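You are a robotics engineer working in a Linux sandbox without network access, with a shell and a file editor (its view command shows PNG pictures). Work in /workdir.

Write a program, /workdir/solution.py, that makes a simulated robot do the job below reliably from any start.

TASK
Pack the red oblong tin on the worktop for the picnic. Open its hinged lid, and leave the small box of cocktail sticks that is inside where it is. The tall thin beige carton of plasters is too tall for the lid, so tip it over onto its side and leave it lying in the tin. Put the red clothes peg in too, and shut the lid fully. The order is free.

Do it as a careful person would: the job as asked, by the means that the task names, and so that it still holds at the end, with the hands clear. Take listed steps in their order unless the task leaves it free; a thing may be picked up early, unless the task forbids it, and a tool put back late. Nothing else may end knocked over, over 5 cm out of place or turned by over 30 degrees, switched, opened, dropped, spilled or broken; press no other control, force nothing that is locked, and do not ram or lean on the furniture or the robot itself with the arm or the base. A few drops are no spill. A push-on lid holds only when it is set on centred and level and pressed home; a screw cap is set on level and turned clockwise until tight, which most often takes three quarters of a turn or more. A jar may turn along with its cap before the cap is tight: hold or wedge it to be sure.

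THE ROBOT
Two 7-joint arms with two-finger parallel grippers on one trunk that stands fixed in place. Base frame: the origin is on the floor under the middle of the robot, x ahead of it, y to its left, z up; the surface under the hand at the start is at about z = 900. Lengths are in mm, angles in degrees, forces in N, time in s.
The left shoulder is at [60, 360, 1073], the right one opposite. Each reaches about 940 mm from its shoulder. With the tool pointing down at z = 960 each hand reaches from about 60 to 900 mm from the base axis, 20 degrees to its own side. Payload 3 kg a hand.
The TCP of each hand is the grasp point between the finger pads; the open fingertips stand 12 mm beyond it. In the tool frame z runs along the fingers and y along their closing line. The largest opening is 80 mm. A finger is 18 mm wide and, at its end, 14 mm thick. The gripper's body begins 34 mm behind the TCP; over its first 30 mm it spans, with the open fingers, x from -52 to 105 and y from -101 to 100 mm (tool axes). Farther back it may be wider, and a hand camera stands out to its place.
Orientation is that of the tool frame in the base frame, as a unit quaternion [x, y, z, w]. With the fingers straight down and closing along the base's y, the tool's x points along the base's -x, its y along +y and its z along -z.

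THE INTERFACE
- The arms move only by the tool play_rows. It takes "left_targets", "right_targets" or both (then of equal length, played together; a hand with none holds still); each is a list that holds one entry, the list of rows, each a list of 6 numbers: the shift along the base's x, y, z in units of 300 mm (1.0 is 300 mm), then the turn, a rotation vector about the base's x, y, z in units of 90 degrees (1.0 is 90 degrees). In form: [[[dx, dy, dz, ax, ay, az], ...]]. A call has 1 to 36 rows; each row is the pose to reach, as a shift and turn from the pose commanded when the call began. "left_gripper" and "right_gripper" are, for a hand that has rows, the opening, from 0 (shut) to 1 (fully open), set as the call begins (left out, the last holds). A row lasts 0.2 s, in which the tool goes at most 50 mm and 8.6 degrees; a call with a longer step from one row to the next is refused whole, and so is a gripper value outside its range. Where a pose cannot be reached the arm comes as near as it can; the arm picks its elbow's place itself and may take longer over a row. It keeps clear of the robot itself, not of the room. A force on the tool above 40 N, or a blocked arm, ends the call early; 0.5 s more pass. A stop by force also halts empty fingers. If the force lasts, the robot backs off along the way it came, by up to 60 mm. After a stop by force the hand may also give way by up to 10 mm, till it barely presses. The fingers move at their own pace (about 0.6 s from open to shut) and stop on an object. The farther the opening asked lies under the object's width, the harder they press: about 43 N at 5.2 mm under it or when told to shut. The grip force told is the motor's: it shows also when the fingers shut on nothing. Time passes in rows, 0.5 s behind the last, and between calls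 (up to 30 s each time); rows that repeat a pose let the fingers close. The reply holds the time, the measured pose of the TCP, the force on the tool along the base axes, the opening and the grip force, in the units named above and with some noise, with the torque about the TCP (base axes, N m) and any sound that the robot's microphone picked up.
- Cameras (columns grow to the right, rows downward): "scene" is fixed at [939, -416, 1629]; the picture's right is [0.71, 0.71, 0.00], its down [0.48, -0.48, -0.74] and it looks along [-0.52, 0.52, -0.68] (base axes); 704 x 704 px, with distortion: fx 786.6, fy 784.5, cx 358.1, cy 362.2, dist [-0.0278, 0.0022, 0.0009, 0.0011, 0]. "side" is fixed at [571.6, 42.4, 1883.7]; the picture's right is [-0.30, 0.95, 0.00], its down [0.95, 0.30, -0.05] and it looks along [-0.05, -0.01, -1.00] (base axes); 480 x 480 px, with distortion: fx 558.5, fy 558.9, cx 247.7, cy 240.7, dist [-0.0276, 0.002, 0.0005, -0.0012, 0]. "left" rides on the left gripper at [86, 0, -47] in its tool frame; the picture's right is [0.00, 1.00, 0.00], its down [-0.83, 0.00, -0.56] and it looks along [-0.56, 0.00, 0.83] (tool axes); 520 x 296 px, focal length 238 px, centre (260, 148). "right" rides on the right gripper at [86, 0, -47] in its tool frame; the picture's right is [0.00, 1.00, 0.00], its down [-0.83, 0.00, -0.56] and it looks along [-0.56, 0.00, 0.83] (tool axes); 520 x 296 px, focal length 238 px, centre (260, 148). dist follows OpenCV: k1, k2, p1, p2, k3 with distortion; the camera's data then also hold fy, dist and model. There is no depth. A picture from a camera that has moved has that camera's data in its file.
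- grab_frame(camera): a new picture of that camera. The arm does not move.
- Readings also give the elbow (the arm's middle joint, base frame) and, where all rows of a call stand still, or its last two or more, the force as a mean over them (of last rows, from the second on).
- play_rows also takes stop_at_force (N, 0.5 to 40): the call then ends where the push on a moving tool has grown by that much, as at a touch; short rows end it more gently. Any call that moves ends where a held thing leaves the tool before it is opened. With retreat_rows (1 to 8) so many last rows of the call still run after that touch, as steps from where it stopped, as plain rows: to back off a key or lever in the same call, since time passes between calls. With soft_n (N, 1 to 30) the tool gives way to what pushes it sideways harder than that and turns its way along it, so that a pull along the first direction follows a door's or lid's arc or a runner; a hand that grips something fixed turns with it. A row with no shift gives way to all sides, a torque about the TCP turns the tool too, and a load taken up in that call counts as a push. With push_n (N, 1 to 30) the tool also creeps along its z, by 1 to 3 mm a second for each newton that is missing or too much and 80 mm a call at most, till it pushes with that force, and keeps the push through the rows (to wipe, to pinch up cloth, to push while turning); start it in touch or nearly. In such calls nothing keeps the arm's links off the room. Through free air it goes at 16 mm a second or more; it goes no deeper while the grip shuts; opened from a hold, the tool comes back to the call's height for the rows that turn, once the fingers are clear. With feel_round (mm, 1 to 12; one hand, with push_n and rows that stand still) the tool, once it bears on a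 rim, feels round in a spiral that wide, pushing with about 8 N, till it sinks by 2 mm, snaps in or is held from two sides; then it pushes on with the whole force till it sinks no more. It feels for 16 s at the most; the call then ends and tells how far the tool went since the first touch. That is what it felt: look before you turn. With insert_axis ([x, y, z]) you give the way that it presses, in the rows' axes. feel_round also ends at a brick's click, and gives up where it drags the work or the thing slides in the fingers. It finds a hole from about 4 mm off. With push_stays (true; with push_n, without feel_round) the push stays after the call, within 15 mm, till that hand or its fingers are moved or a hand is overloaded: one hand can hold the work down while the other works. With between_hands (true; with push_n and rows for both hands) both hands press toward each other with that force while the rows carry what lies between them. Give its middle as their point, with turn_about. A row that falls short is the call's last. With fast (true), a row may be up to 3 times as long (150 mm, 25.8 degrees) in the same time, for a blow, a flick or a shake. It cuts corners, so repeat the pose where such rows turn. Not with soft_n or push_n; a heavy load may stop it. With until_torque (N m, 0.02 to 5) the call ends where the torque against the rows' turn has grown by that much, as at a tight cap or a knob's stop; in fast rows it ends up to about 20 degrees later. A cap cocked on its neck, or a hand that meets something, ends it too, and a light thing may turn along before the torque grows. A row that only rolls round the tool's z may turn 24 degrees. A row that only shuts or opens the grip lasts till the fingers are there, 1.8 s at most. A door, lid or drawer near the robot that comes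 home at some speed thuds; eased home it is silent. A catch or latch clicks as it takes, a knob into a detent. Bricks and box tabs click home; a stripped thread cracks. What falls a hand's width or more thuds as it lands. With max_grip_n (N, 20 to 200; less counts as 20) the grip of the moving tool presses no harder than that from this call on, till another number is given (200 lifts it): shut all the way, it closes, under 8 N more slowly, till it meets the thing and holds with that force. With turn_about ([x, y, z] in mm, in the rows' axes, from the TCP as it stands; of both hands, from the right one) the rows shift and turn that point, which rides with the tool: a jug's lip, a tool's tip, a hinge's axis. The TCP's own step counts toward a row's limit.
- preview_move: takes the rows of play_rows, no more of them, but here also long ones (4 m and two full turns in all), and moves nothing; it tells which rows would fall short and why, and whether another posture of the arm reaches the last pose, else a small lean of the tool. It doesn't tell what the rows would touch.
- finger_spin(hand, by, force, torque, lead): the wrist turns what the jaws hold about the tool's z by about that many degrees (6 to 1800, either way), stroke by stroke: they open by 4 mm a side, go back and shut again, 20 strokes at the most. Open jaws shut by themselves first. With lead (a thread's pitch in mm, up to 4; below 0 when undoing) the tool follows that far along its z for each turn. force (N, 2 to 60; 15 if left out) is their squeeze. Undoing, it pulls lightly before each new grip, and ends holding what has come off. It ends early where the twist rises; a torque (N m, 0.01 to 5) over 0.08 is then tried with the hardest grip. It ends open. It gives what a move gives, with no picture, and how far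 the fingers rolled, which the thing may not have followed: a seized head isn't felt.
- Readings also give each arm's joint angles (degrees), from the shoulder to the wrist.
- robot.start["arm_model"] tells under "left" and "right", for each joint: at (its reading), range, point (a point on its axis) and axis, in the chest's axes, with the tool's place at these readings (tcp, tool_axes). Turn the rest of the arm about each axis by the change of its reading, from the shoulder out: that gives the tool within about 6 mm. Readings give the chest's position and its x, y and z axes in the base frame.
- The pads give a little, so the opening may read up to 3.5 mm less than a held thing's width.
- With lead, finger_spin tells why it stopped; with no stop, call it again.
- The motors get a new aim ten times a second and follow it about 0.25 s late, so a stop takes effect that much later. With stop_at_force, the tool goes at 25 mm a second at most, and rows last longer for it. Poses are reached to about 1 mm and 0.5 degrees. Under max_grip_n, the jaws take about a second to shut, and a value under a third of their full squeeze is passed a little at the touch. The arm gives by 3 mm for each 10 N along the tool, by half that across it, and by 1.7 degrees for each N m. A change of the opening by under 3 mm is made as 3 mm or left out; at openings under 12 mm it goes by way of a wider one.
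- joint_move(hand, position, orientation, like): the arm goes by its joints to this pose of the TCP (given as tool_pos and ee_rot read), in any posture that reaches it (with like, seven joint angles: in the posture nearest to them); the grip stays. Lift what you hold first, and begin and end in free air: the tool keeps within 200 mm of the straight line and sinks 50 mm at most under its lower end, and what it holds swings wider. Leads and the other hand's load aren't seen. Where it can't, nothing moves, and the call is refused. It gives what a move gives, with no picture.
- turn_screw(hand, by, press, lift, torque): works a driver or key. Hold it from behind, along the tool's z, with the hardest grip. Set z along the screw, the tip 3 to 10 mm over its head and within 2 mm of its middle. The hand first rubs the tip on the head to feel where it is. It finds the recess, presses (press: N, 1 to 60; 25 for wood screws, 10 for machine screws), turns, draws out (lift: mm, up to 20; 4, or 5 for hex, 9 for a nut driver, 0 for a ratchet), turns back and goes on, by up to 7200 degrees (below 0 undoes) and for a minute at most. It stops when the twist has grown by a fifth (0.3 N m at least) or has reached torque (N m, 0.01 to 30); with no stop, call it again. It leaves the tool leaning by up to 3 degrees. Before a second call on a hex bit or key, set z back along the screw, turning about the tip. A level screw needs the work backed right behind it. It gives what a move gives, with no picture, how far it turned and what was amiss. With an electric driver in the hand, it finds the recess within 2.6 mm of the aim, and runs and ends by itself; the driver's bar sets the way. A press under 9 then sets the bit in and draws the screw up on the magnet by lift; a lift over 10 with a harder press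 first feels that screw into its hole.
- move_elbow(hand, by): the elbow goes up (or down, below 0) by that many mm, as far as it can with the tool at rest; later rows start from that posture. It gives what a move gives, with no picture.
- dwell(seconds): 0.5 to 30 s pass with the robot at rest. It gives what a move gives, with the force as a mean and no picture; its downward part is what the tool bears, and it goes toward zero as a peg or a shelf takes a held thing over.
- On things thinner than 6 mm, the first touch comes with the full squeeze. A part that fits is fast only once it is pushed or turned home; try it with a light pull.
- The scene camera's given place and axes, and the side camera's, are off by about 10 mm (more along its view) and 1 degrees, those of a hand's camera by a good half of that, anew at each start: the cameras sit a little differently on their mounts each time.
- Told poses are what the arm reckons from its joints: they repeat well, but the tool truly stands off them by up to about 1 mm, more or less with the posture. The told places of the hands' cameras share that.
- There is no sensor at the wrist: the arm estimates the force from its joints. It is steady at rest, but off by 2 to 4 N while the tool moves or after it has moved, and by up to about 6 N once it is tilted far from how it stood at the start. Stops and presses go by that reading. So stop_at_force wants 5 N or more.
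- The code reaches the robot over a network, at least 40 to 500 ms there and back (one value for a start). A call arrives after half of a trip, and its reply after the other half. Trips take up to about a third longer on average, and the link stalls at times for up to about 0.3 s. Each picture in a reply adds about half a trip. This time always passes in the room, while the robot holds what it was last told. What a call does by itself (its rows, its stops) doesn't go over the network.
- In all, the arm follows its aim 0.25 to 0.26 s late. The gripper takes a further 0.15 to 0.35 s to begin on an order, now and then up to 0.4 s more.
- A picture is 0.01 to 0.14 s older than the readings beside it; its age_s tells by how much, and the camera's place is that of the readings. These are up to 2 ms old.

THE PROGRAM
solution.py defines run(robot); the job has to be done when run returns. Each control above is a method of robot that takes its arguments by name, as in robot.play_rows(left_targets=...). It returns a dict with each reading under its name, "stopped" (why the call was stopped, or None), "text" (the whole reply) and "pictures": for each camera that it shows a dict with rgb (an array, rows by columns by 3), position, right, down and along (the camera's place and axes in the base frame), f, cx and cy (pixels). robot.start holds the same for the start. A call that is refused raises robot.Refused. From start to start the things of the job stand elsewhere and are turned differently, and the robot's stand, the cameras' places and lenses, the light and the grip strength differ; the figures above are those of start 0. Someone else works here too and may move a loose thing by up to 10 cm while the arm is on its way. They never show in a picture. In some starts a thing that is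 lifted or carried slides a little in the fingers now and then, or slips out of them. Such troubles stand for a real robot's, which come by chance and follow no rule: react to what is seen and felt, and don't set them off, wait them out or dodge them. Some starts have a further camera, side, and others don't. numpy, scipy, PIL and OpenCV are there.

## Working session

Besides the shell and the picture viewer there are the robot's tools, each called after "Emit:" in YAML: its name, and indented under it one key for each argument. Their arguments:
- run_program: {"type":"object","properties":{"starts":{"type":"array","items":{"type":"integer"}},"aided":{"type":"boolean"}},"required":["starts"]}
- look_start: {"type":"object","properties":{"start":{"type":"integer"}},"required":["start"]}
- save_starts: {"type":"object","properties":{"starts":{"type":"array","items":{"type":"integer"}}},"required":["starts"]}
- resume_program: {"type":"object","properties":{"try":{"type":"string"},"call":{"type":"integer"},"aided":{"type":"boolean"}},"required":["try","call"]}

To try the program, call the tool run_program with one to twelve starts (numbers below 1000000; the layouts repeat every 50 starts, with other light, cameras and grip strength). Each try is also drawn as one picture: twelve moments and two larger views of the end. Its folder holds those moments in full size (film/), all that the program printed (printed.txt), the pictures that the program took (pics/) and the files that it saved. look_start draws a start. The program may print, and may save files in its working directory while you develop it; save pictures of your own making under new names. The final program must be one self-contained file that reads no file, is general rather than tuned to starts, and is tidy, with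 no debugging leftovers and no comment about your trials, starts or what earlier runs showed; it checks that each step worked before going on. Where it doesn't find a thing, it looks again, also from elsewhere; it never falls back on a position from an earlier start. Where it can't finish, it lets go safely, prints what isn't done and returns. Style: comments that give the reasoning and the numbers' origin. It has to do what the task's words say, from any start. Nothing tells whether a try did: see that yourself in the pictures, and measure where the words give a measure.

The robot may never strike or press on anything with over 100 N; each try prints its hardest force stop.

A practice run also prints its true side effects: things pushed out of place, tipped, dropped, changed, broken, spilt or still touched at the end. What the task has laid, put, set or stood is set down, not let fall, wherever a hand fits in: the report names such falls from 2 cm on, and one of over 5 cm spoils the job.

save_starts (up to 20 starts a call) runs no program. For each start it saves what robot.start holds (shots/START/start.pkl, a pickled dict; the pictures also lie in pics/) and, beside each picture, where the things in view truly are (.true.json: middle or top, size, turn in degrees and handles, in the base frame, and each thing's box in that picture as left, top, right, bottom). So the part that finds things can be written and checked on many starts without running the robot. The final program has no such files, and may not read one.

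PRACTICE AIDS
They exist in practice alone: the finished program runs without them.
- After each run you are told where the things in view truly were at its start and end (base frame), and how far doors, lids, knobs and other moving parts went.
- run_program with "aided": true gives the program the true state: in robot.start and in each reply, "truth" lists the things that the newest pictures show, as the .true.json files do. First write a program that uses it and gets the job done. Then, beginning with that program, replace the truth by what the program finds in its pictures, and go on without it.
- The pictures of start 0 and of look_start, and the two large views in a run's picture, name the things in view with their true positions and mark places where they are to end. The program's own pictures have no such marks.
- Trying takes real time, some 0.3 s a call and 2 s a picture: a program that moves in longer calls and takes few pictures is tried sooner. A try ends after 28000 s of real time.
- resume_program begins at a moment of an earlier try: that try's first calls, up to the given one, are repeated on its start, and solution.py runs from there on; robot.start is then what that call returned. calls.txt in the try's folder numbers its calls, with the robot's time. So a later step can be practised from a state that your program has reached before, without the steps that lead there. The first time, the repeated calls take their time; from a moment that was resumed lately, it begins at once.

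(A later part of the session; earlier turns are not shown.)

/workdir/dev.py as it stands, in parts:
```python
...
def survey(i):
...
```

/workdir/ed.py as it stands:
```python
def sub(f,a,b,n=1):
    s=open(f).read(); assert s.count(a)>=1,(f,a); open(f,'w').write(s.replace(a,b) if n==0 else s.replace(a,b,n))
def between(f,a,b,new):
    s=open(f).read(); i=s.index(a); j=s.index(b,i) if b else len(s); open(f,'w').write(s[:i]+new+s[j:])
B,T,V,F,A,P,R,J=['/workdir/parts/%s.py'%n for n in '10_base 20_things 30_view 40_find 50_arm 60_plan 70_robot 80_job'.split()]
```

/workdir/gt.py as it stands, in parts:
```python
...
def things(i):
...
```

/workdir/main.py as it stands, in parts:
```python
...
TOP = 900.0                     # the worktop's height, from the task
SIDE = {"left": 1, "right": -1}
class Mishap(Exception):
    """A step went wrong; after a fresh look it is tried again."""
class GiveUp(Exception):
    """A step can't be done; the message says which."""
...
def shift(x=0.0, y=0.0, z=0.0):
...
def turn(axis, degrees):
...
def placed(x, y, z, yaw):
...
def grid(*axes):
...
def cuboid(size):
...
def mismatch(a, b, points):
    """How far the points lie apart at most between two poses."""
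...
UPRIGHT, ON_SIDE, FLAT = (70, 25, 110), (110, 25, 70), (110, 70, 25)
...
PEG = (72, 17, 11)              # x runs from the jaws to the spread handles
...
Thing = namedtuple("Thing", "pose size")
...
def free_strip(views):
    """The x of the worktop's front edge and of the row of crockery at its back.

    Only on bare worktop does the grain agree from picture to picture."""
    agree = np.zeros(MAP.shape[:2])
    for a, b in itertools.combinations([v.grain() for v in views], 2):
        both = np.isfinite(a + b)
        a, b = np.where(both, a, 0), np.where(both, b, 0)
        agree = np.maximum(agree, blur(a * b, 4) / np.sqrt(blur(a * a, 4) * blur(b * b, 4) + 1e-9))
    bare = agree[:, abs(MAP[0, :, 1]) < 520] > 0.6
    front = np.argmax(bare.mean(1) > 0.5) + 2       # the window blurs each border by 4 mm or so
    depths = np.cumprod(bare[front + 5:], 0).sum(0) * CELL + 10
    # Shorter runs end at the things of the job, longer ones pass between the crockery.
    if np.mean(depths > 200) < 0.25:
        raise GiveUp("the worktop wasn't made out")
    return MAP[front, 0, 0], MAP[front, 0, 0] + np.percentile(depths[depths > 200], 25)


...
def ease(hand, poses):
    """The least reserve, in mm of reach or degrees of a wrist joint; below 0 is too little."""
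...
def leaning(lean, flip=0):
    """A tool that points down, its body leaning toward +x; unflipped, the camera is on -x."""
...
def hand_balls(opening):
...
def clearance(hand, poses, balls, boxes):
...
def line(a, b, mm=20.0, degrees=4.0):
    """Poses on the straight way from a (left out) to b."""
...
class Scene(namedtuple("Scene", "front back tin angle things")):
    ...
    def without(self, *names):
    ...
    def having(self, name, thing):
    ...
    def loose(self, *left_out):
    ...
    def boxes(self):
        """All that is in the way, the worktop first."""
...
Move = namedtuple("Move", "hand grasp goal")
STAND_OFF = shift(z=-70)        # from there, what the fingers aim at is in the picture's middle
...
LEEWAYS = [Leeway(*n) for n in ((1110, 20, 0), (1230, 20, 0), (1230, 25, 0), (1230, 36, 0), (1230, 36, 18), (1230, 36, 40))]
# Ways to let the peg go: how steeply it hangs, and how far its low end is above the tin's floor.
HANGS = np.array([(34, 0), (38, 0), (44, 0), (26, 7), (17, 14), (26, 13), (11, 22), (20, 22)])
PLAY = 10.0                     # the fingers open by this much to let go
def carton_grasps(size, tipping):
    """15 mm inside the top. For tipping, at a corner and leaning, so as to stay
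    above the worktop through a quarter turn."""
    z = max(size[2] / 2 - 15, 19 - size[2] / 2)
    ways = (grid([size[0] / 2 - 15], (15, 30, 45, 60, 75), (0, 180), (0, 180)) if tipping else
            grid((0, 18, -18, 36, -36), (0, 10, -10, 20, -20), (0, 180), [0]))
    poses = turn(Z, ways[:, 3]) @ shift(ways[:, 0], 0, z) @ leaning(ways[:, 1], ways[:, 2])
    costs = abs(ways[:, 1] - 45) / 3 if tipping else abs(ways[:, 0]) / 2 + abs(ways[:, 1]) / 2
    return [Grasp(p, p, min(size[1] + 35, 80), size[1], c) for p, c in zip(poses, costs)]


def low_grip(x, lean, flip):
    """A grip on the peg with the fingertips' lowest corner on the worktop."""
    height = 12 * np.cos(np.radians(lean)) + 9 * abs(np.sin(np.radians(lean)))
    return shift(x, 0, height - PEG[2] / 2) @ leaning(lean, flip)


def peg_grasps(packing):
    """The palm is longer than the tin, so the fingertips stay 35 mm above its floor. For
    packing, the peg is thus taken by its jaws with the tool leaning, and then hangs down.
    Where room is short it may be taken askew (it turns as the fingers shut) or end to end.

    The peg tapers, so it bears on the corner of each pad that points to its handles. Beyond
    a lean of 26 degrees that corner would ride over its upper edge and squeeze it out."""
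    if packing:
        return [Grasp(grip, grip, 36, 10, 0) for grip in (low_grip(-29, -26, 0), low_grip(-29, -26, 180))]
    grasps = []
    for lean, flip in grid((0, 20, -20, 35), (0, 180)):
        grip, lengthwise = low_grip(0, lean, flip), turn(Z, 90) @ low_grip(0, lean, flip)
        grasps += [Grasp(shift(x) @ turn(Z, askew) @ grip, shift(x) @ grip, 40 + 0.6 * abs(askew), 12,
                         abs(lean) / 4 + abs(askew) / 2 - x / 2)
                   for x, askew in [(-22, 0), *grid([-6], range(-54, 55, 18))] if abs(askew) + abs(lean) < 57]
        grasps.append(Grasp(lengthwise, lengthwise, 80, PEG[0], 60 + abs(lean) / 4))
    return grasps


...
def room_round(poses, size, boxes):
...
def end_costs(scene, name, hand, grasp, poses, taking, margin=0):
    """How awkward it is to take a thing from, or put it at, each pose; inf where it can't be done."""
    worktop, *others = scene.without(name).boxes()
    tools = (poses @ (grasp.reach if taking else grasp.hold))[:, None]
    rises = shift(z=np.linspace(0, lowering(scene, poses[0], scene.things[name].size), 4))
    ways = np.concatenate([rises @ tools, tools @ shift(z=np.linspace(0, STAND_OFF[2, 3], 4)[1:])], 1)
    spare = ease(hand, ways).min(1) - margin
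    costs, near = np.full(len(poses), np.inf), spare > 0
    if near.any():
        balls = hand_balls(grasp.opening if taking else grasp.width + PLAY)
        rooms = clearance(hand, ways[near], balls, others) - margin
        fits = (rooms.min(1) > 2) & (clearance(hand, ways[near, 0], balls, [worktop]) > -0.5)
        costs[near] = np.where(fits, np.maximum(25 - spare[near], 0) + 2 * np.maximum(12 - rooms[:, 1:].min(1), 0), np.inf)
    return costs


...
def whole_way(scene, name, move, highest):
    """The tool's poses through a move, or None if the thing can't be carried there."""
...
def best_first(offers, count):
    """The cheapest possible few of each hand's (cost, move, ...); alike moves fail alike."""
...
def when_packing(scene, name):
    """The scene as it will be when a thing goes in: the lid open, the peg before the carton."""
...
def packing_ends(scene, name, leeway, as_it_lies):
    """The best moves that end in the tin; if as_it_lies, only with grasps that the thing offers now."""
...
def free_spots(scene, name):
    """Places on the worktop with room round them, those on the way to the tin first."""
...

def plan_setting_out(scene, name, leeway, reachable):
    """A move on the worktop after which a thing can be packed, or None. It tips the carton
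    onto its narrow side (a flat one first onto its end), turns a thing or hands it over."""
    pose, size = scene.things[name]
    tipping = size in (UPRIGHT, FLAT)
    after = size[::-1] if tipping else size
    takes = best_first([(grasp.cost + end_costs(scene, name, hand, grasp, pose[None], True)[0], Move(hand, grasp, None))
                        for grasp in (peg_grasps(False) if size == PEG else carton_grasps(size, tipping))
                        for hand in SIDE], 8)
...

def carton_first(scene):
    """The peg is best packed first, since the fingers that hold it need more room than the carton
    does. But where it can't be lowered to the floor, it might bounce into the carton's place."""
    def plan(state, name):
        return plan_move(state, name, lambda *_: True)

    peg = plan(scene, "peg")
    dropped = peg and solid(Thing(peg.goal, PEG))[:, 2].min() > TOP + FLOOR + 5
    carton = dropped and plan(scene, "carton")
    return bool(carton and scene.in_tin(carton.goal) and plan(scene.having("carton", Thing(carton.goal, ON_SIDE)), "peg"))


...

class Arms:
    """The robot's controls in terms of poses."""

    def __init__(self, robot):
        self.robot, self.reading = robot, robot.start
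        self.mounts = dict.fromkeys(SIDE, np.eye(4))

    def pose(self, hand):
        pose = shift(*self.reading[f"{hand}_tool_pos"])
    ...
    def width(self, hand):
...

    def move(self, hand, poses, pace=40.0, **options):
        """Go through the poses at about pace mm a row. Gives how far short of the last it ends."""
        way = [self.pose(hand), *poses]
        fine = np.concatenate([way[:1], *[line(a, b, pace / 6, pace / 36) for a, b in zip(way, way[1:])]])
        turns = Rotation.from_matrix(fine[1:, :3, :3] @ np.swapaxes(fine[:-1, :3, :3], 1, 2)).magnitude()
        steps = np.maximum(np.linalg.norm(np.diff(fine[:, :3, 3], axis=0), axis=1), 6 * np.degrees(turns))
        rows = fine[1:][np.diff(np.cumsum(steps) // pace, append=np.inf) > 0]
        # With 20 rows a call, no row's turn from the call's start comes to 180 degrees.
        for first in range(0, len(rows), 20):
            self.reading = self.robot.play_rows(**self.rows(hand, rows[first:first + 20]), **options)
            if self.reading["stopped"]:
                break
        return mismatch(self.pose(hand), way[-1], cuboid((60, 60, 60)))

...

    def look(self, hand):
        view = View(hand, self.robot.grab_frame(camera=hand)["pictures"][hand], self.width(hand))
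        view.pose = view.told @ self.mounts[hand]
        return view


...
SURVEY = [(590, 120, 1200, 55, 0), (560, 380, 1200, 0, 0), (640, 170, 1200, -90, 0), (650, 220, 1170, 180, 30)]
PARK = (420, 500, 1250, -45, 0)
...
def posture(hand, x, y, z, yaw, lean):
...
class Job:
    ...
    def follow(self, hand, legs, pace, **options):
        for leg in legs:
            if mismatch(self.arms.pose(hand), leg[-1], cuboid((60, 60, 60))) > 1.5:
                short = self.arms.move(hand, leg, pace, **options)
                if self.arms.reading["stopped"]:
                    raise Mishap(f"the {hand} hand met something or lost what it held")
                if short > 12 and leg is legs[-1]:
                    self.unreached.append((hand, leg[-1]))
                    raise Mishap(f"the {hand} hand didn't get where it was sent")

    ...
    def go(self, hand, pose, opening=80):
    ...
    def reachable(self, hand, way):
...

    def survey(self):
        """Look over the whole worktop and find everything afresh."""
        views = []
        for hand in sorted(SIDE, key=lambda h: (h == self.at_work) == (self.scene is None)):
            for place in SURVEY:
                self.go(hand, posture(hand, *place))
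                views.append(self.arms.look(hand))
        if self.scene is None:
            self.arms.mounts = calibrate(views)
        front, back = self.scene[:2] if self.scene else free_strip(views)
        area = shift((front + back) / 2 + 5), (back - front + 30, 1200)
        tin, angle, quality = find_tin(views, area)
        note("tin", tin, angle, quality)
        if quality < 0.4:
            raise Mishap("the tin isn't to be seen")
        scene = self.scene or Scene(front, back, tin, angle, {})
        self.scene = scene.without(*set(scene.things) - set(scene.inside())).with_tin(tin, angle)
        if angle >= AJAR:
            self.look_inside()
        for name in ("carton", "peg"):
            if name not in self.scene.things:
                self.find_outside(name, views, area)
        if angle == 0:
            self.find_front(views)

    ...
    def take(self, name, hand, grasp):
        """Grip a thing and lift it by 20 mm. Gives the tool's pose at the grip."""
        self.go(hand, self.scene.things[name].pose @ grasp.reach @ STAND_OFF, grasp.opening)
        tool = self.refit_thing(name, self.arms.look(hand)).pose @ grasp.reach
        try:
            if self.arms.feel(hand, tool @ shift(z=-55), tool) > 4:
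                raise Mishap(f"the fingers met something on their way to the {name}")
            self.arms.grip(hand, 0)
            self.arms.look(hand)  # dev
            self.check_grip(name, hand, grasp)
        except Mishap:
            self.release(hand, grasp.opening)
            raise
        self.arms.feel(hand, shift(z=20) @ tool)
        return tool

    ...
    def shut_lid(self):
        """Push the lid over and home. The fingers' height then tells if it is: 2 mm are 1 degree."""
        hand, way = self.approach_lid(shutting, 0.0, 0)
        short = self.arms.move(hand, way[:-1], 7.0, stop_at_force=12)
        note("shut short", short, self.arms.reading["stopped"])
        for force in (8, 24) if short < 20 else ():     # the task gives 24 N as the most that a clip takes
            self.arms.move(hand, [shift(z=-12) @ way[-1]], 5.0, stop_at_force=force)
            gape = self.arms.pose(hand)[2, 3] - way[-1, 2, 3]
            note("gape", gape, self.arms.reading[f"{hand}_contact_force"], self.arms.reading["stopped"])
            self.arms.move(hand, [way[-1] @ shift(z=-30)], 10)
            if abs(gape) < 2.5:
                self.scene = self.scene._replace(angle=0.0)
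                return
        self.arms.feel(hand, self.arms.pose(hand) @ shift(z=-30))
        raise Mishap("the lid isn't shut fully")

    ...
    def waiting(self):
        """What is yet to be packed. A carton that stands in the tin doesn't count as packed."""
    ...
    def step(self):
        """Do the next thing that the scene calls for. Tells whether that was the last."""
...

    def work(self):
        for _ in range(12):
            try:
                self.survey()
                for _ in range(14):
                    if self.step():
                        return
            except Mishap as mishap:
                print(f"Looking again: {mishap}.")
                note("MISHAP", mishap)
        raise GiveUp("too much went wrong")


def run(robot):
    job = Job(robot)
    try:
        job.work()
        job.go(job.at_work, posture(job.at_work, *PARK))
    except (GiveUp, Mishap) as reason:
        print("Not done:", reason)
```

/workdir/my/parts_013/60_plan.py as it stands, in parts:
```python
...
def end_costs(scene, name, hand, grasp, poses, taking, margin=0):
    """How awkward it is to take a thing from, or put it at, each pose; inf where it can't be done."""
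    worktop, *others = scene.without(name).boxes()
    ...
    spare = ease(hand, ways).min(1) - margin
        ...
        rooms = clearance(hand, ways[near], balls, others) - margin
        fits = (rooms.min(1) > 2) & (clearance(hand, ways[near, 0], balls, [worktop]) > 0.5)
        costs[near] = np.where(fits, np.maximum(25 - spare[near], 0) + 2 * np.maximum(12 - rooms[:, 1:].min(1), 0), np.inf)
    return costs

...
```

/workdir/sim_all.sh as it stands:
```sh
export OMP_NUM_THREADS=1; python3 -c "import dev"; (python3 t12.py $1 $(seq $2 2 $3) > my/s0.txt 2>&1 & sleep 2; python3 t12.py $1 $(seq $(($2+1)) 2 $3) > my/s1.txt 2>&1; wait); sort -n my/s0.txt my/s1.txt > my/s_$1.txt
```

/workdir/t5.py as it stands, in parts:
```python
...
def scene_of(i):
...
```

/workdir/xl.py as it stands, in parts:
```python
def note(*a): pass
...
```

View /workdir/my/a.png

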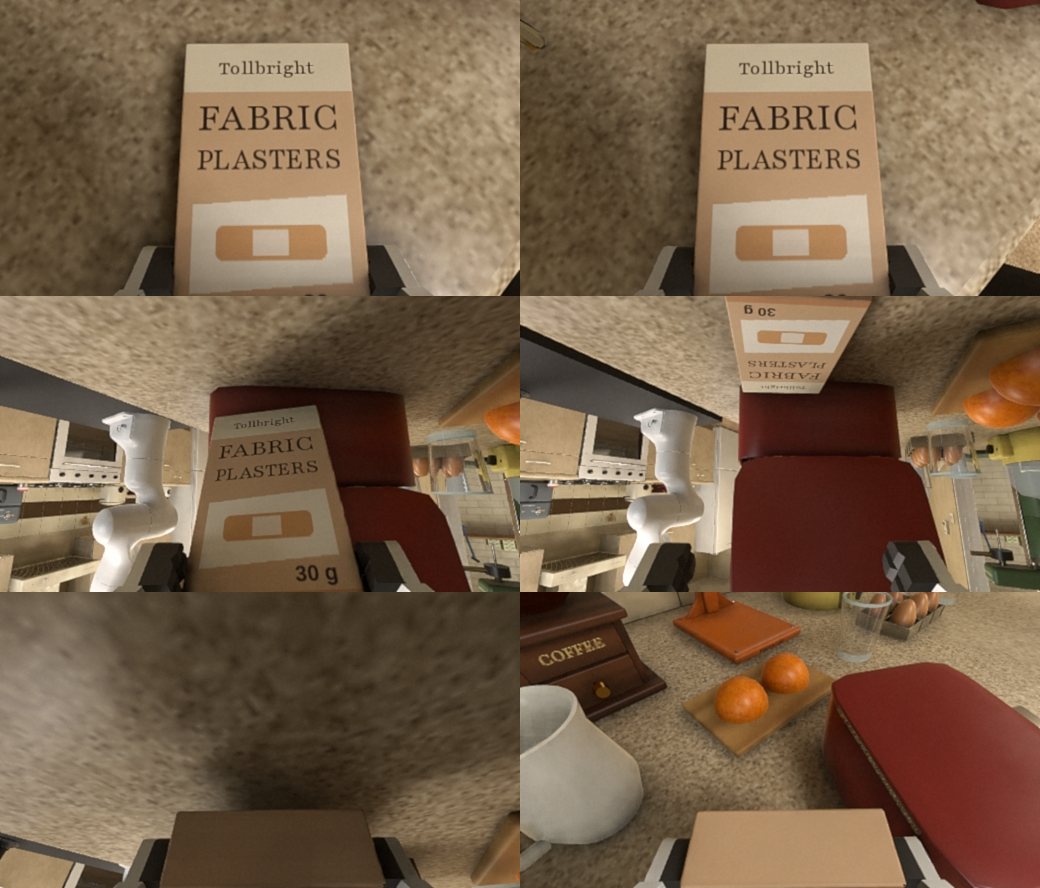

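```bash
cd /workdir; python3 - <<'E'
from ed import *
between(P,"def low_grip","def peg_grasps",'''def low_grip(x, lean, flip, air=1.2):
    """A grip on the peg with so much air under the fingertips' lowest corner."""
    height = air + 12 * np.cos(np.radians(lean)) + 9 * abs(np.sin(np.radians(lean)))
    return shift(x, 0, height - PEG[2] / 2) @ leaning(lean, flip)


''')
sub(P,"for grip in (low_grip(-29, -26, 0), low_grip(-29, -26, 180))]","for grip in [low_grip(-29, -26, flip, 0.4) for flip in (0, 180)]]")
sub(P,"[worktop]) > -0.5)","[worktop]) > 0.5)")
sub(P,"[(34, 0), (38, 0)","[(33, 0), (35, 0), (38, 0)")
between(R,"    def move(","    def look(",'''    def call(self, control, **arguments):
        try:
            return getattr(self.robot, control)(**arguments)
        except self.robot.Refused as reason:
            raise Mishap(f"the robot refused ({reason})") from None

    def move(self, hand, poses, pace=40.0, **options):
        """Go through the poses at about pace mm a row. Gives how far short of the last it ends."""
        way = [self.pose(hand), *poses]
        fine = np.concatenate([way[:1], *[line(a, b, pace / 6, pace / 36) for a, b in zip(way, way[1:])]])
        turns = Rotation.from_matrix(fine[1:, :3, :3] @ np.swapaxes(fine[:-1, :3, :3], 1, 2)).magnitude()
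        steps = np.maximum(np.linalg.norm(np.diff(fine[:, :3, 3], axis=0), axis=1), 6 * np.degrees(turns))
        rows = fine[1:][np.diff(np.cumsum(steps) // pace, append=np.inf) > 0]
        # With 20 rows a call, no row's turn from the call's start comes to 180 degrees.
        for first in range(0, len(rows), 20):
            self.reading = self.call("play_rows", **self.rows(hand, rows[first:first + 20]), **options)
            if self.reading["stopped"]:
                break
        return self.short_of(hand, way[-1])

    def short_of(self, hand, pose):
        return mismatch(self.pose(hand), pose, HAND)

    def feel(self, hand, *poses, pace=5.0):
        """A slow move that ends at a touch; under 6 N the force's own drift would end it."""
        return self.move(hand, poses, pace, stop_at_force=6)

    def grip(self, hand, opening):
        """Set the fingers, with the least force that can be asked for. Gives their width."""
        for _ in range(2):      # a jolt halts them half-way
            self.reading = self.call("play_rows", **self.rows(hand, [self.pose(hand)] * 8), max_grip_n=20,
                                     **{f"{hand}_gripper": min(opening / 80, 1)})
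            if not self.reading["stopped"]:
                break
        return self.width(hand)

    def reaches(self, hand, poses):
        """Whether the arm itself finds that it can go through the poses from where it is."""
        picked = np.array(poses)[np.unique(np.linspace(0, len(poses) - 1, 36).round().astype(int))]
        try:
            return f"{hand} hand would fall short" not in self.call("preview_move", **self.rows(hand, picked))
        except Mishap:          # the way is too long to preview
            return False

''')
sub(R,'self.robot.grab_frame(camera=hand)','self.call("grab_frame", camera=hand)')
sub(R,"class Arms:","HAND = cuboid((60, 60, 60))     # points round the TCP, by which two of its poses are compared\n\n\nclass Arms:")
sub(J,"mismatch(self.arms.pose(hand), leg[-1], cuboid((60, 60, 60))) > 1.5","self.arms.short_of(hand, leg[-1]) > 1.5")
sub(J,"cuboid((60, 60, 60))","HAND")
sub(J,'''            if self.arms.feel(hand, tool @ shift(z=-55), tool) > 4:
''','''            # The last 3 mm go slower still, as the fingertips may reach the worktop.
            if (self.arms.feel(hand, tool @ shift(z=-55), tool @ shift(z=-3)) > 4
                    or self.arms.feel(hand, tool, pace=1.0) > 4):
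''')
sub(J,"if abs(gape) < 2.5:","if abs(gape) < 3.5:")
sub(V,'raise GiveUp("the worktop wasn\'t made out")','raise Mishap("the worktop wasn\'t made out")') if "wasn't made out" in open(V).read() else sub(F,'raise GiveUp("the worktop wasn\'t made out")','raise Mishap("the worktop wasn\'t made out")')
sub(J,'''    def survey(self):
        """Look over the whole worktop and find everything afresh."""''','''    def survey(self, aside):
        """Look over the whole worktop, from places shifted aside by so many mm, and find everything afresh."""''')
sub(J,"self.go(hand, posture(hand, *place))","self.go(hand, shift(y=SIDE[hand] * aside) @ posture(hand, *place))")
between(J,"    def work(self)",None,'''    def work(self):
        for attempt in range(12):
            try:
                self.survey((0, 40, -30)[attempt % 3])
                for _ in range(14):
                    if self.step():
                        return
            except Mishap as mishap:
                print(f"Looking again: {mishap}.")
                note("MISHAP", mishap)
        raise GiveUp("too much went wrong")


def run(robot):
    job = Job(robot)
    try:
        job.work()
    except GiveUp as reason:
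        undone = [f"packing the {name}" for name in job.waiting()] + ["shutting the lid on them"]
        print(f"Not done: {', '.join(undone)}; {reason}.")
    try:
        job.go(job.at_work, posture(job.at_work, *PARK))
    except Mishap as reason:
        print(f"Not done: drawing the hand back; {reason}.")
''')
E
python3 - <<'E'
from dev import *
for h in SIDE:
    for a in (0,40,-30):
        print(h,a,[round(float(ease(h,shift(y=SIDE[h]*a)@posture(h,*p)))) for p in SURVEY])
E
timeout 560 sh sim_all.sh flat 0 23; cat my/s_flat.txt
```

```text
left 0 [32, 48, 54, 13]
left 40 [35, 49, 53, 12]
left -30 [29, 48, 55, 14]
right 0 [32, 48, 54, 13]
right 40 [35, 49, 53, 12]
right -30 [29, 48, 55, 14]
0  *f(603 191 15 g121 b197) cl5 cr10 pl26 | Pl19@18 Cl0@-36 11s
1  cl10 pr11 | Pl19@18 *f(618 196 52 g32 b182) cl5 cl10 Cl0@-36 9s
2  *f(648 390 -67 g276 b152) cl0 cl10 cr9 pl65 | Pr19@18 Cr0@-36 48s
3  cl10 pr60!2 | Pr34@27!1 *f(737 7 -72 g59 b113) cl0 cr10 Cr23@-12 26s
4  *f(663 446 -9 g427 b137) | Pr19@18 FAILS no hand can bring the carton int 15s
5  cl10 | Pr19@18 *f(691 194 -174 g33 b109) FAILS no hand can bring the carton int 6s
6  *f(650 376 133 g78 b200) cl0 cl10 cl0 pr11 | Pl19@18 Cl23@-36 31s
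7  cr0 pr30 pl17 | Pl19@18 *f(683 178 -46 g77 b167) cl0 cl10 Cl0@-36 15s
8  *f(647 526 115 g283 b153) cl0 cl10 pr60!2 | Pr19@18 Cl5@-36 10s
9  cl10 | Pr19@18 *f(603 -29 23 g26 b197) cr10 cl10 Cr5@-36 12s
10  *f(585 231 -62 g149 b215) cl0 cr10 pl12 | Cl0@24 Pr34@-27 39s
11  cl10 pr21 | Pr19@18 *f(696 262 -143 g44 b104) FAILS no hand can bring the carton int 12s
12  *f(677 456 68 g246 b123) cl0 cl10 | Pr19@18 Cl0@-36 9s
13  cl5 pr17 | Pr19@18 *f(664 -39 -68 g77 b136) cl0 cr10 Cr0@-36 15s
14  *f(752 394 -107 g220 b98) cl0!2 cl10 | Pr19@18 Cl0@-12 6s
15  cr5 pr26 | Pr19@18 *f(613 -326 124 g79 b187) cr5 cr5 Cr0@-36 18s
16  *f(682 160 8 g55 b168) cl10!3 cr10 pr26 | Pr19@18 Cr0@-36 30s
17  cr0 pr3 | Pr19@18 *f(730 -248 -159 g86 b120) cr10 cr10 Cr0@-36 13s
18  *f(650 377 101 g163 b150) cl5 cl10 pl3 | Pl19@18 Cl0@-36 5s
19  cl10 cr9 | Pr19@18 *f(731 -232 112 g35 b119) cr10!3 cr10 Cr0@-36 32s
20  *f(634 498 -110 g262 b166) cl0 cl5 | Pr19@0 Cl5@-36 5s
21  cl5 | Pr19@18 *f(617 260 -7 g79 b183) cr0 cl10 Cl0@-36 11s
22  *f(591 172 140 g29 b209) cr0 cl5 pr30!3 pr3 | Pr19@18 Cl0@-36!1 34s
23  cl0 pr21 | Pr19@-9 *f(617 -116 46 g54 b183) cl10 cr5 Cr0@-36 13s
```

```bash
cd /workdir; cat > t16.py <<'E'
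from t5 import *
for i,(x,y,yaw) in {4:(663,446,-9),5:(691,194,-174),11:(696,262,-143)}.items():
    sc=scene_of(i).without('peg').having('carton',Thing(placed(x,y,912.5,yaw),FLAT))
    p=sc.things['carton'].pose
    print(i,sc.back)
    for deeper in (0,40):
      s2=sc._replace(back=sc.back+deeper)
      for g in carton_grasps(FLAT,True):
        h='left'; T=p@g.reach; ways=np.array([shift(z=20)@T,T,T@STAND_OFF])
        w,*o=s2.without('carton').boxes()
        if T[0,2]>0 or deeper: print('  ',deeper,'z',T[:3,2].round(2),'camx',T[:3,0].round(1),'ease %.0f room %.0f top %.1f'%(ease(h,ways).min(),clearance(h,ways,hand_balls(80),o).min(),clearance(h,T,hand_balls(80),[w])),end_costs(s2,'carton',h,g,p[None],True)) if (deeper==40 and i!=11) else None
E
python3 t16.py | head -44
```

```text
4 800
   40 z [-0.26  0.04 -0.97] camx [-1.   0.2  0.3] ease 45 room 44 top 6.0 [0.]
   40 z [ 0.26 -0.04 -0.97] camx [ 1.  -0.2  0.3] ease -10 room 101 top 6.0 [inf]
   40 z [-0.26  0.04 -0.97] camx [ 1.  -0.2 -0.3] ease 8 room -8 top 6.0 [inf]
   40 z [ 0.26 -0.04 -0.97] camx [-1.   0.2 -0.3] ease -1 room 158 top 6.0 [inf]
   40 z [-0.49  0.08 -0.87] camx [-0.9  0.1  0.5] ease -4 room 12 top 5.5 [inf]
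   40 z [ 0.49 -0.08 -0.87] camx [ 0.9 -0.1  0.5] ease -13 room 126 top 5.5 [inf]
   40 z [-0.49  0.08 -0.87] camx [ 0.9 -0.1 -0.5] ease -4 room -31 top 0.7 [inf]
   40 z [ 0.49 -0.08 -0.87] camx [-0.9  0.1 -0.5] ease -13 room 173 top 0.7 [inf]
   40 z [-0.7   0.11 -0.71] camx [-0.7  0.1  0.7] ease -69 room -20 top 5.7 [inf]
   40 z [ 0.7  -0.11 -0.71] camx [ 0.7 -0.1  0.7] ease -3 room 153 top 5.7 [inf]
   40 z [-0.7   0.11 -0.71] camx [ 0.7 -0.1 -0.7] ease -69 room -59 top -27.7 [inf]
   40 z [ 0.7  -0.11 -0.71] camx [-0.7  0.1 -0.7] ease -3 room 175 top -27.7 [inf]
   40 z [-0.86  0.14 -0.5 ] camx [-0.5  0.1  0.9] ease -124 room -69 top -3.2 [inf]
   40 z [ 0.86 -0.14 -0.5 ] camx [ 0.5 -0.1  0.9] ease 17 room 175 top -3.2 [inf]
   40 z [-0.86  0.14 -0.5 ] camx [ 0.5 -0.1 -0.9] ease -124 room -69 top -54.5 [inf]
   40 z [ 0.86 -0.14 -0.5 ] camx [-0.5  0.1 -0.9] ease 17 room 175 top -54.5 [inf]
   40 z [-0.95  0.15 -0.26] camx [-0.3  0.   1. ] ease -169 room -100 top -19.3 [inf]
   40 z [ 0.95 -0.15 -0.26] camx [ 0.3 -0.   1. ] ease 39 room 176 top -19.3 [inf]
   40 z [-0.95  0.15 -0.26] camx [ 0.3 -0.  -1. ] ease -169 room -100 top -77.8 [inf]
   40 z [ 0.95 -0.15 -0.26] camx [-0.3  0.  -1. ] ease 26 room 176 top -77.8 [inf]
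5 800
   40 z [ 0.26  0.03 -0.97] camx [1.  0.1 0.3] ease 3 room -30 top 6.0 [inf]
   40 z [-0.26 -0.03 -0.97] camx [-1.  -0.1  0.3] ease 26 room 15 top 6.0 [0.]
   40 z [ 0.26  0.03 -0.97] camx [-1.  -0.1 -0.3] ease 3 room -30 top 6.0 [inf]
   40 z [-0.26 -0.03 -0.97] camx [ 1.   0.1 -0.3] ease 26 room -37 top 6.0 [inf]
   40 z [ 0.5   0.05 -0.87] camx [0.9 0.1 0.5] ease -10 room -29 top 5.5 [inf]
   40 z [-0.5  -0.05 -0.87] camx [-0.9 -0.1  0.5] ease -44 room -2 top 5.5 [inf]
   40 z [ 0.5   0.05 -0.87] camx [-0.9 -0.1 -0.5] ease -10 room -29 top 0.7 [inf]
   40 z [-0.5  -0.05 -0.87] camx [ 0.9  0.1 -0.5] ease -44 room -50 top 0.7 [inf]
   40 z [ 0.7   0.07 -0.71] camx [0.7 0.1 0.7] ease -3 room -34 top 5.7 [inf]
   40 z [-0.7  -0.07 -0.71] camx [-0.7 -0.1  0.7] ease -107 room -49 top 5.7 [inf]
   40 z [ 0.7   0.07 -0.71] camx [-0.7 -0.1 -0.7] ease -23 room -34 top -27.7 [inf]
   40 z [-0.7  -0.07 -0.71] camx [ 0.7  0.1 -0.7] ease -107 room -70 top -27.7 [inf]
   40 z [ 0.86  0.09 -0.5 ] camx [0.5 0.1 0.9] ease 15 room -34 top -3.2 [inf]
   40 z [-0.86 -0.09 -0.5 ] camx [-0.5 -0.1  0.9] ease -162 room -99 top -3.2 [inf]
   40 z [ 0.86  0.09 -0.5 ] camx [-0.5 -0.1 -0.9] ease 2 room -34 top -54.5 [inf]
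   40 z [-0.86 -0.09 -0.5 ] camx [ 0.5  0.1 -0.9] ease -162 room -99 top -54.5 [inf]
   40 z [ 0.96  0.1  -0.26] camx [0.3 0.  1. ] ease 36 room -32 top -19.3 [inf]
   40 z [-0.96 -0.1  -0.26] camx [-0.3 -0.   1. ] ease -206 room -130 top -19.3 [inf]
   40 z [ 0.96  0.1  -0.26] camx [-0.3 -0.  -1. ] ease 11 room -32 top -77.8 [inf]
   40 z [-0.96 -0.1  -0.26] camx [ 0.3  0.  -1. ] ease -206 room -130 top -77.8 [inf]
11 800
```

```bash
cd /workdir; python3 - <<'E'
from ed import *
between(P,"def plan_setting_out","def carton_first",'''def plan_setting_out(scene, name, leeway, reachable, may_tip=True):
    """A move on the worktop that brings a thing nearer to being packed, or None. It tips the
    carton onto its narrow side (a flat one first onto its end), turns a thing or hands it over."""
    pose, size = scene.things[name]
    tipping = may_tip and size in (UPRIGHT, FLAT)
    after = size[::-1] if tipping else size
    takes = best_first([(grasp.cost + end_costs(scene, name, hand, grasp, pose[None], True)[0], Move(hand, grasp, None))
                        for grasp in (peg_grasps(False) if size == PEG else carton_grasps(size, tipping))
                        for hand in SIDE], 8)
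    if after in (ON_SIDE, PEG):
        later = when_packing(scene, name).having(name, Thing(pose, after))
        nexts = packing_ends(later, name, leeway, False)
    else:       # it has yet to be tipped, which is easiest with the tool leaning half-way
        later = scene.having(name, Thing(pose, after))
        nexts = [(0, Move(hand, grasp, None)) for grasp in carton_grasps(after, True) for hand in SIDE if not grasp.cost]
    tried = 0
    for x, y, _ in free_spots(scene, name) if takes and nexts else ():
        rests = placed(x, y, TOP + after[2] / 2, np.arange(0, 360, 22.5))
        # The other loose thing needs room for the hand as well.
        room = np.minimum(room_round(rests, after, scene.without(name).boxes()[1:]),
                          room_round(rests, after, scene.loose(name)) - 60)
        useful = (room > 35) & (tipping | (mismatch(rests, pose, cuboid(after)) > 15))
        # The next grip gets a margin, as the thing will lie a little differently.
        onward = np.array([cost + end_costs(later, name, move.hand, move.grasp, rests, True, 6) for cost, move in nexts])
        onward += np.where(useful, 0, np.inf)
        offers = []
        for cost, (hand, grasp, _) in takes if onward.min() < np.inf else ():
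            # Tipping brings the grasped side to the top.
            goals = rests @ turn(Y, -90) @ turn(Z, 180 * (grasp.hold[0, 3] < 0)) if tipping else rests
            costs = (cost + onward.min(0) + 10 * np.linalg.norm(goals[:, :3, 1] - pose[:3, 1], axis=1)
                     + end_costs(scene, name, hand, grasp, goals, False))
            i = np.argmin(costs)
            offers.append((costs[i], Move(hand, grasp, goals[i]), Thing(rests[i], after), nexts[np.argmin(onward[:, i])][1]))
        for _, move, rest, then in best_first(offers, 1):
            way = whole_way(scene, name, move, leeway.height)
            if (way and (then.goal is None or whole_way(later.having(name, rest), name, then, leeway.height))
                    and reachable(move.hand, way)):
                return move
            tried += 1
        if tried > 40:
            break
    return None


def plan_shifting(scene, name, leeway, reachable):
    """A move that takes a carton to where it can be tipped, or None."""
    return plan_setting_out(scene, name, leeway, reachable, False) if scene.things[name].size in (UPRIGHT, FLAT) else None


def plan_move(scene, name, reachable):
    """The next move toward packing a thing, taking no more leeway than is needed, or None."""
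    for leeway, planner in itertools.product(LEEWAYS, (plan_packing, plan_setting_out, plan_shifting)):
        move = planner(scene._replace(back=scene.back + leeway.deeper), name, leeway, reachable)
        if move:
            return move
    return None


''')
sub(P,"grid((0, 18, -18, 36, -36), (0, 10, -10, 20, -20), (0, 180), [0]))","grid(np.arange(-2, 3) * (size[0] - 38) / 4, (0, 10, -10, 20, -20), (0, 180), [0]))")
E
timeout 570 sh sim_all.sh flat 0 39; cat my/s_flat.txt | sed -E 's/ g-?[0-9]+ b[0-9]+//' | cut -c1-75 | pr -2 -t -w150
```

```text
0  *f(603 191 15) cl5 cl0 pl26 | Pl19@18 Cl0@-36 8s			   20  *f(634 498 -110) cl0 cl5 | Pr19@0 Cl5@-36 5s
1  cl10 pr11 | Pl19@18 *f(618 196 52) cl5 cl10 Cl0@-36 9s		   21  cl5 | Pr19@18 *f(617 260 -7) cr0 cl10 Cl0@-36 9s
2  *f(648 390 -67) cl0 cl0 cr10 pl65 | Pr19@18 Cr0@-36 42s		   22  *f(591 172 140) cr0 cl5 pr30!3 pr3 | Pr19@18 cl0 Cl0@-36 19s
3  cl10 pr60!2 | Pr34@27!1 *f(737 7 -72) cl0 cr10 Cr23@-12 27s		   23  cl0 pr21 | Pr19@-9 *f(617 -116 46) cl10 cr5 Cr0@-36 12s
4  *f(663 446 -9) cl0 cr0 cl10 | Pr19@18 Cl0@-36 20s			   24  *f(648 472 -153) cl10 cr5 | pr3 Pl19@27 Cl5@0 11s
5  cl10 | Pr19@18 *f(691 194 -174) cl5 cr5 cl5 Cl0@-36 8s		   25  cl10 | Pr19@18 *f(675 240 78) cl0 cl0 cl10 Cl0@-36 8s
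6  *f(650 376 133) cl0 cl0 cl5 pr11 | Pl19@18 Cr10@-36 25s		   26  *f(706 280 87) cl0!3 cl10 pr8 | Pr19@18 Cl0@-36 8s
7  cr0 pr30 pl17 | Pl19@18 *f(683 178 -46) cl0 cl10 Cl0@-36 18s		   27  cl0 pr3 | Pr19@9 *f(624 -58 44) cl10 cr0 Cr0@-36 18s
8  *f(647 526 115) cl0 cl10 pr60!2 | Pr19@18 Cl5@-36 8s			   28  *f(656 264 -84) cl0 cl5 pl8 | pr12 Pr19@18 Cl0@-36 22s
9  cl10 | Pr19@18 *f(603 -29 23) cr10 cl10 Cr5@-36 11s			   29  cr10 pr12 | Pr19@18 *f(704 -191 -173) cl5 cl10 Cr0@-36 23s
10  *f(585 231 -62) cl0 cr10 pl12 | Cl0@24 Pr34@-27 31s			   30  *f(638 379 33) cl0 cr5 pl65 | Pr20@-9 Cl9@-36 8s
11  cl10 pr21 | Pr19@18 *f(696 262 -143) cl9 cl0 cl10 Cl5@-36 8s	   31  cl10 pr3 | Pr19@18 *f(678 38 -118) cl28 cl0 shut cr5 | Cr0@-36 33s
12  *f(677 456 68) cl0 cl10 | Pr19@18 Cl0@-36 8s			   32  *f(677 205 -10) cr0 cl10 pr11 | Pr19@18 Cl0@-36 10s
13  cl5 pr17 | Pr19@18 *f(664 -39 -68) cl0 cr10 Cr0@-36 11s		   33  cl10 | Pr19@18 *f(643 92 -33) cr0 cr10 Cl0@-36 10s
14  *f(752 394 -107) cl0!2 cl10 | Pr19@18 Cl0@-12 5s			   34  *f(597 327 87) cl0 cr10 | Pr19@18 Cr0@-36 10s
15  cr5 pr26 | Pr19@18 *f(613 -326 124) cr5 cr5 Cr0@-36 14s		   35  cl0 cl0 cl0 cl0 cl0 cl0 cl0 cl0 cl0 cl0 cl0 cl0 cl0 cl0 LOOPS 192s
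16  *f(682 160 8) cl0 cl0 cl0 cl5 pr26 | Pr19@18 Cr0@-36 51s		   36  *f(582 227 167) cr0 cl5 pr3 | Pl20@18 Cl9@-36 6s
17  cr0 pr3 | Pr19@18 *f(730 -248 -159) cr10 cr10 Cr0@-36 11s		   37  cr10 pr60 | Pl19@18 *f(715 72 -108) cl0!3 cr0 cr5 Cl0@-36 27s
18  *f(650 377 101) cl5 cl10 pl3 | Pl19@18 Cl0@-36 5s			   38  *f(638 186 129) cl0 cl10 pr21 | Pr19@27 Cl5@0 8s
19  cl0 cl0 cl10 | Pr19@18 *f(652 -193 -101) cr0 cl10 Cr0@-36 46s	   39  cl5 pr26!3 pr21 | Pl19@18 *f(598 40 49) cl5 cl10 Cl5@-24 16s
```

```bash
cd /workdir; ls; wc -l parts/*.py; cat parts/10_base.py parts/20_things.py
```

```text
build.sh
dev.py
ed.py
gt.py
main.py
mont.py
my
parts
pics
plan_all.sh
runs
shots
sim_all.sh
solution.py
start0
summ.py
t1.py
t10.py
t11.py
t12.py
t13.py
t14.py
t15.py
t16.py
t2.py
t3.py
t4.py
t5.py
t6.py
t7.py
t8.py
t9.py
tail.py
tile.py
x1.py
x2.py
x3.py
x4.py
x_lib.py
xg.py
xl.py
   78 parts/10_base.py
   45 parts/20_things.py
  167 parts/30_view.py
  143 parts/40_find.py
  139 parts/50_arm.py
  363 parts/60_plan.py
   79 parts/70_robot.py
  369 parts/80_job.py
 1383 total
"""Pack the picnic tin: carton of plasters on its side, clothes peg, lid shut."""
import itertools
from collections import namedtuple

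import cv2
import numpy as np
from scipy import ndimage
from scipy.optimize import least_squares
from scipy.spatial.transform import Rotation

X, Y, Z = np.eye(3)
TOP = 900.0                     # the worktop's height, from the task
SIDE = {"left": 1, "right": -1}


class Mishap(Exception):
    """A step went wrong; after a fresh look it is tried again."""


class GiveUp(Exception):
    """A step can't be done; the message says which."""


# ---------------------------------------------------------------- geometry
# A pose is a 4 x 4 matrix in mm. These functions also take and give stacks.

inverse = np.linalg.inv


def shift(x=0.0, y=0.0, z=0.0):
    place = np.stack(np.broadcast_arrays(x, y, z), -1)
    pose = np.tile(np.eye(4), (*place.shape[:-1], 1, 1))
    pose[..., :3, 3] = place
    return pose


def turn(axis, degrees):
    shape = np.shape(degrees)
    pose = shift(np.zeros(shape))
    rotation = Rotation.from_rotvec(np.outer(np.radians(degrees), axis))
    pose[..., :3, :3] = rotation.as_matrix().reshape(*shape, 3, 3)
    return pose


def placed(x, y, z, yaw):
    return shift(x, y, z) @ turn(Z, yaw)


def heading(pose):
    return np.degrees(np.arctan2(pose[..., 1, 0], pose[..., 0, 0]))


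def apply(pose, points):
    return points @ np.swapaxes(pose[..., :3, :3], -1, -2) + pose[..., None, :3, 3]


def unit(v):
    return v / np.maximum(np.linalg.norm(v, axis=-1, keepdims=True), 1e-9)


def grid(*axes):
    return np.array(list(itertools.product(*axes)), float)


def cuboid(size):
    return grid(*[(-s / 2, s / 2) for s in size])


def prism(quarter, low, high):
    """Corners of an upright prism, from a quarter of its symmetric outline."""
    return np.array([(x * i, y * j, z) for x, y in quarter for i, j, z in grid((-1, 1), (-1, 1), (low, high))])


def mismatch(a, b, points):
    """How far the points lie apart at most between two poses."""
    return np.linalg.norm(apply(a, points) - apply(b, points), axis=-1).max(-1)


# ------------------------------------------------------------ the things
# Sizes are measured on the things; where they stand is always found afresh.

# The tin's frame lies on the worktop under its middle, with x toward the tab.
TIN_OUTLINE = [(65, 45), (64, 63), (59.5, 80.5), (41.5, 89), (20, 90)]
RIM, LID_TOP, FLOOR = 80.0, 88.5, 4.0
BODY, LID = prism(TIN_OUTLINE, 0, RIM), prism(TIN_OUTLINE, RIM, LID_TOP)
HINGE = shift(-65.5, 0, 82)
TAB = (12, 28, 4)
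STEEP = 68.0                    # up to this angle, a pull on the tab is mostly upward
AJAR = 90.0                     # a lid under this angle overhangs the tin
OPEN = 104.0                    # the hinge's stop is at 105 degrees

# A loose thing's frame lies at its middle, with z up and y along the line on
# which the fingers shut. The carton's size thus tells how it stands.
UPRIGHT, ON_SIDE, FLAT = (70, 25, 110), (110, 25, 70), (110, 70, 25)
STICKS = (75, 40, 25)
PEG = (72, 17, 11)              # x runs from the jaws to the spread handles
PEG_SHAPE = np.array([(x, y * j, z) for x, y in ((-36, 3.2), (-15, 6.2), (36, 8.5))
                      for j, z in grid((-1, 1), (-5.5, 5.5))])

Thing = namedtuple("Thing", "pose size")


def lid_pose(tin, angle):
    return tin @ HINGE @ turn(-Y, angle) @ inverse(HINGE)


def shape_of(size):
    return PEG_SHAPE if size == PEG else cuboid(size)


def solid(thing):
    return apply(thing.pose, shape_of(thing.size))


def settled(thing):
    """How a thing that is let go in this pose comes to rest: on its lowest face."""
    pose, size = thing
    yaw = heading(pose @ turn(Z, 90)) - 90
    if size != PEG and abs(pose[2, 0]) > 0.7:       # tipped about y
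        size, yaw = (UPRIGHT, yaw + 90) if size == FLAT else (ON_SIDE, yaw)
    return Thing(placed(*pose[:2, 3], solid(thing)[:, 2].min() + size[2] / 2, yaw), size)
```

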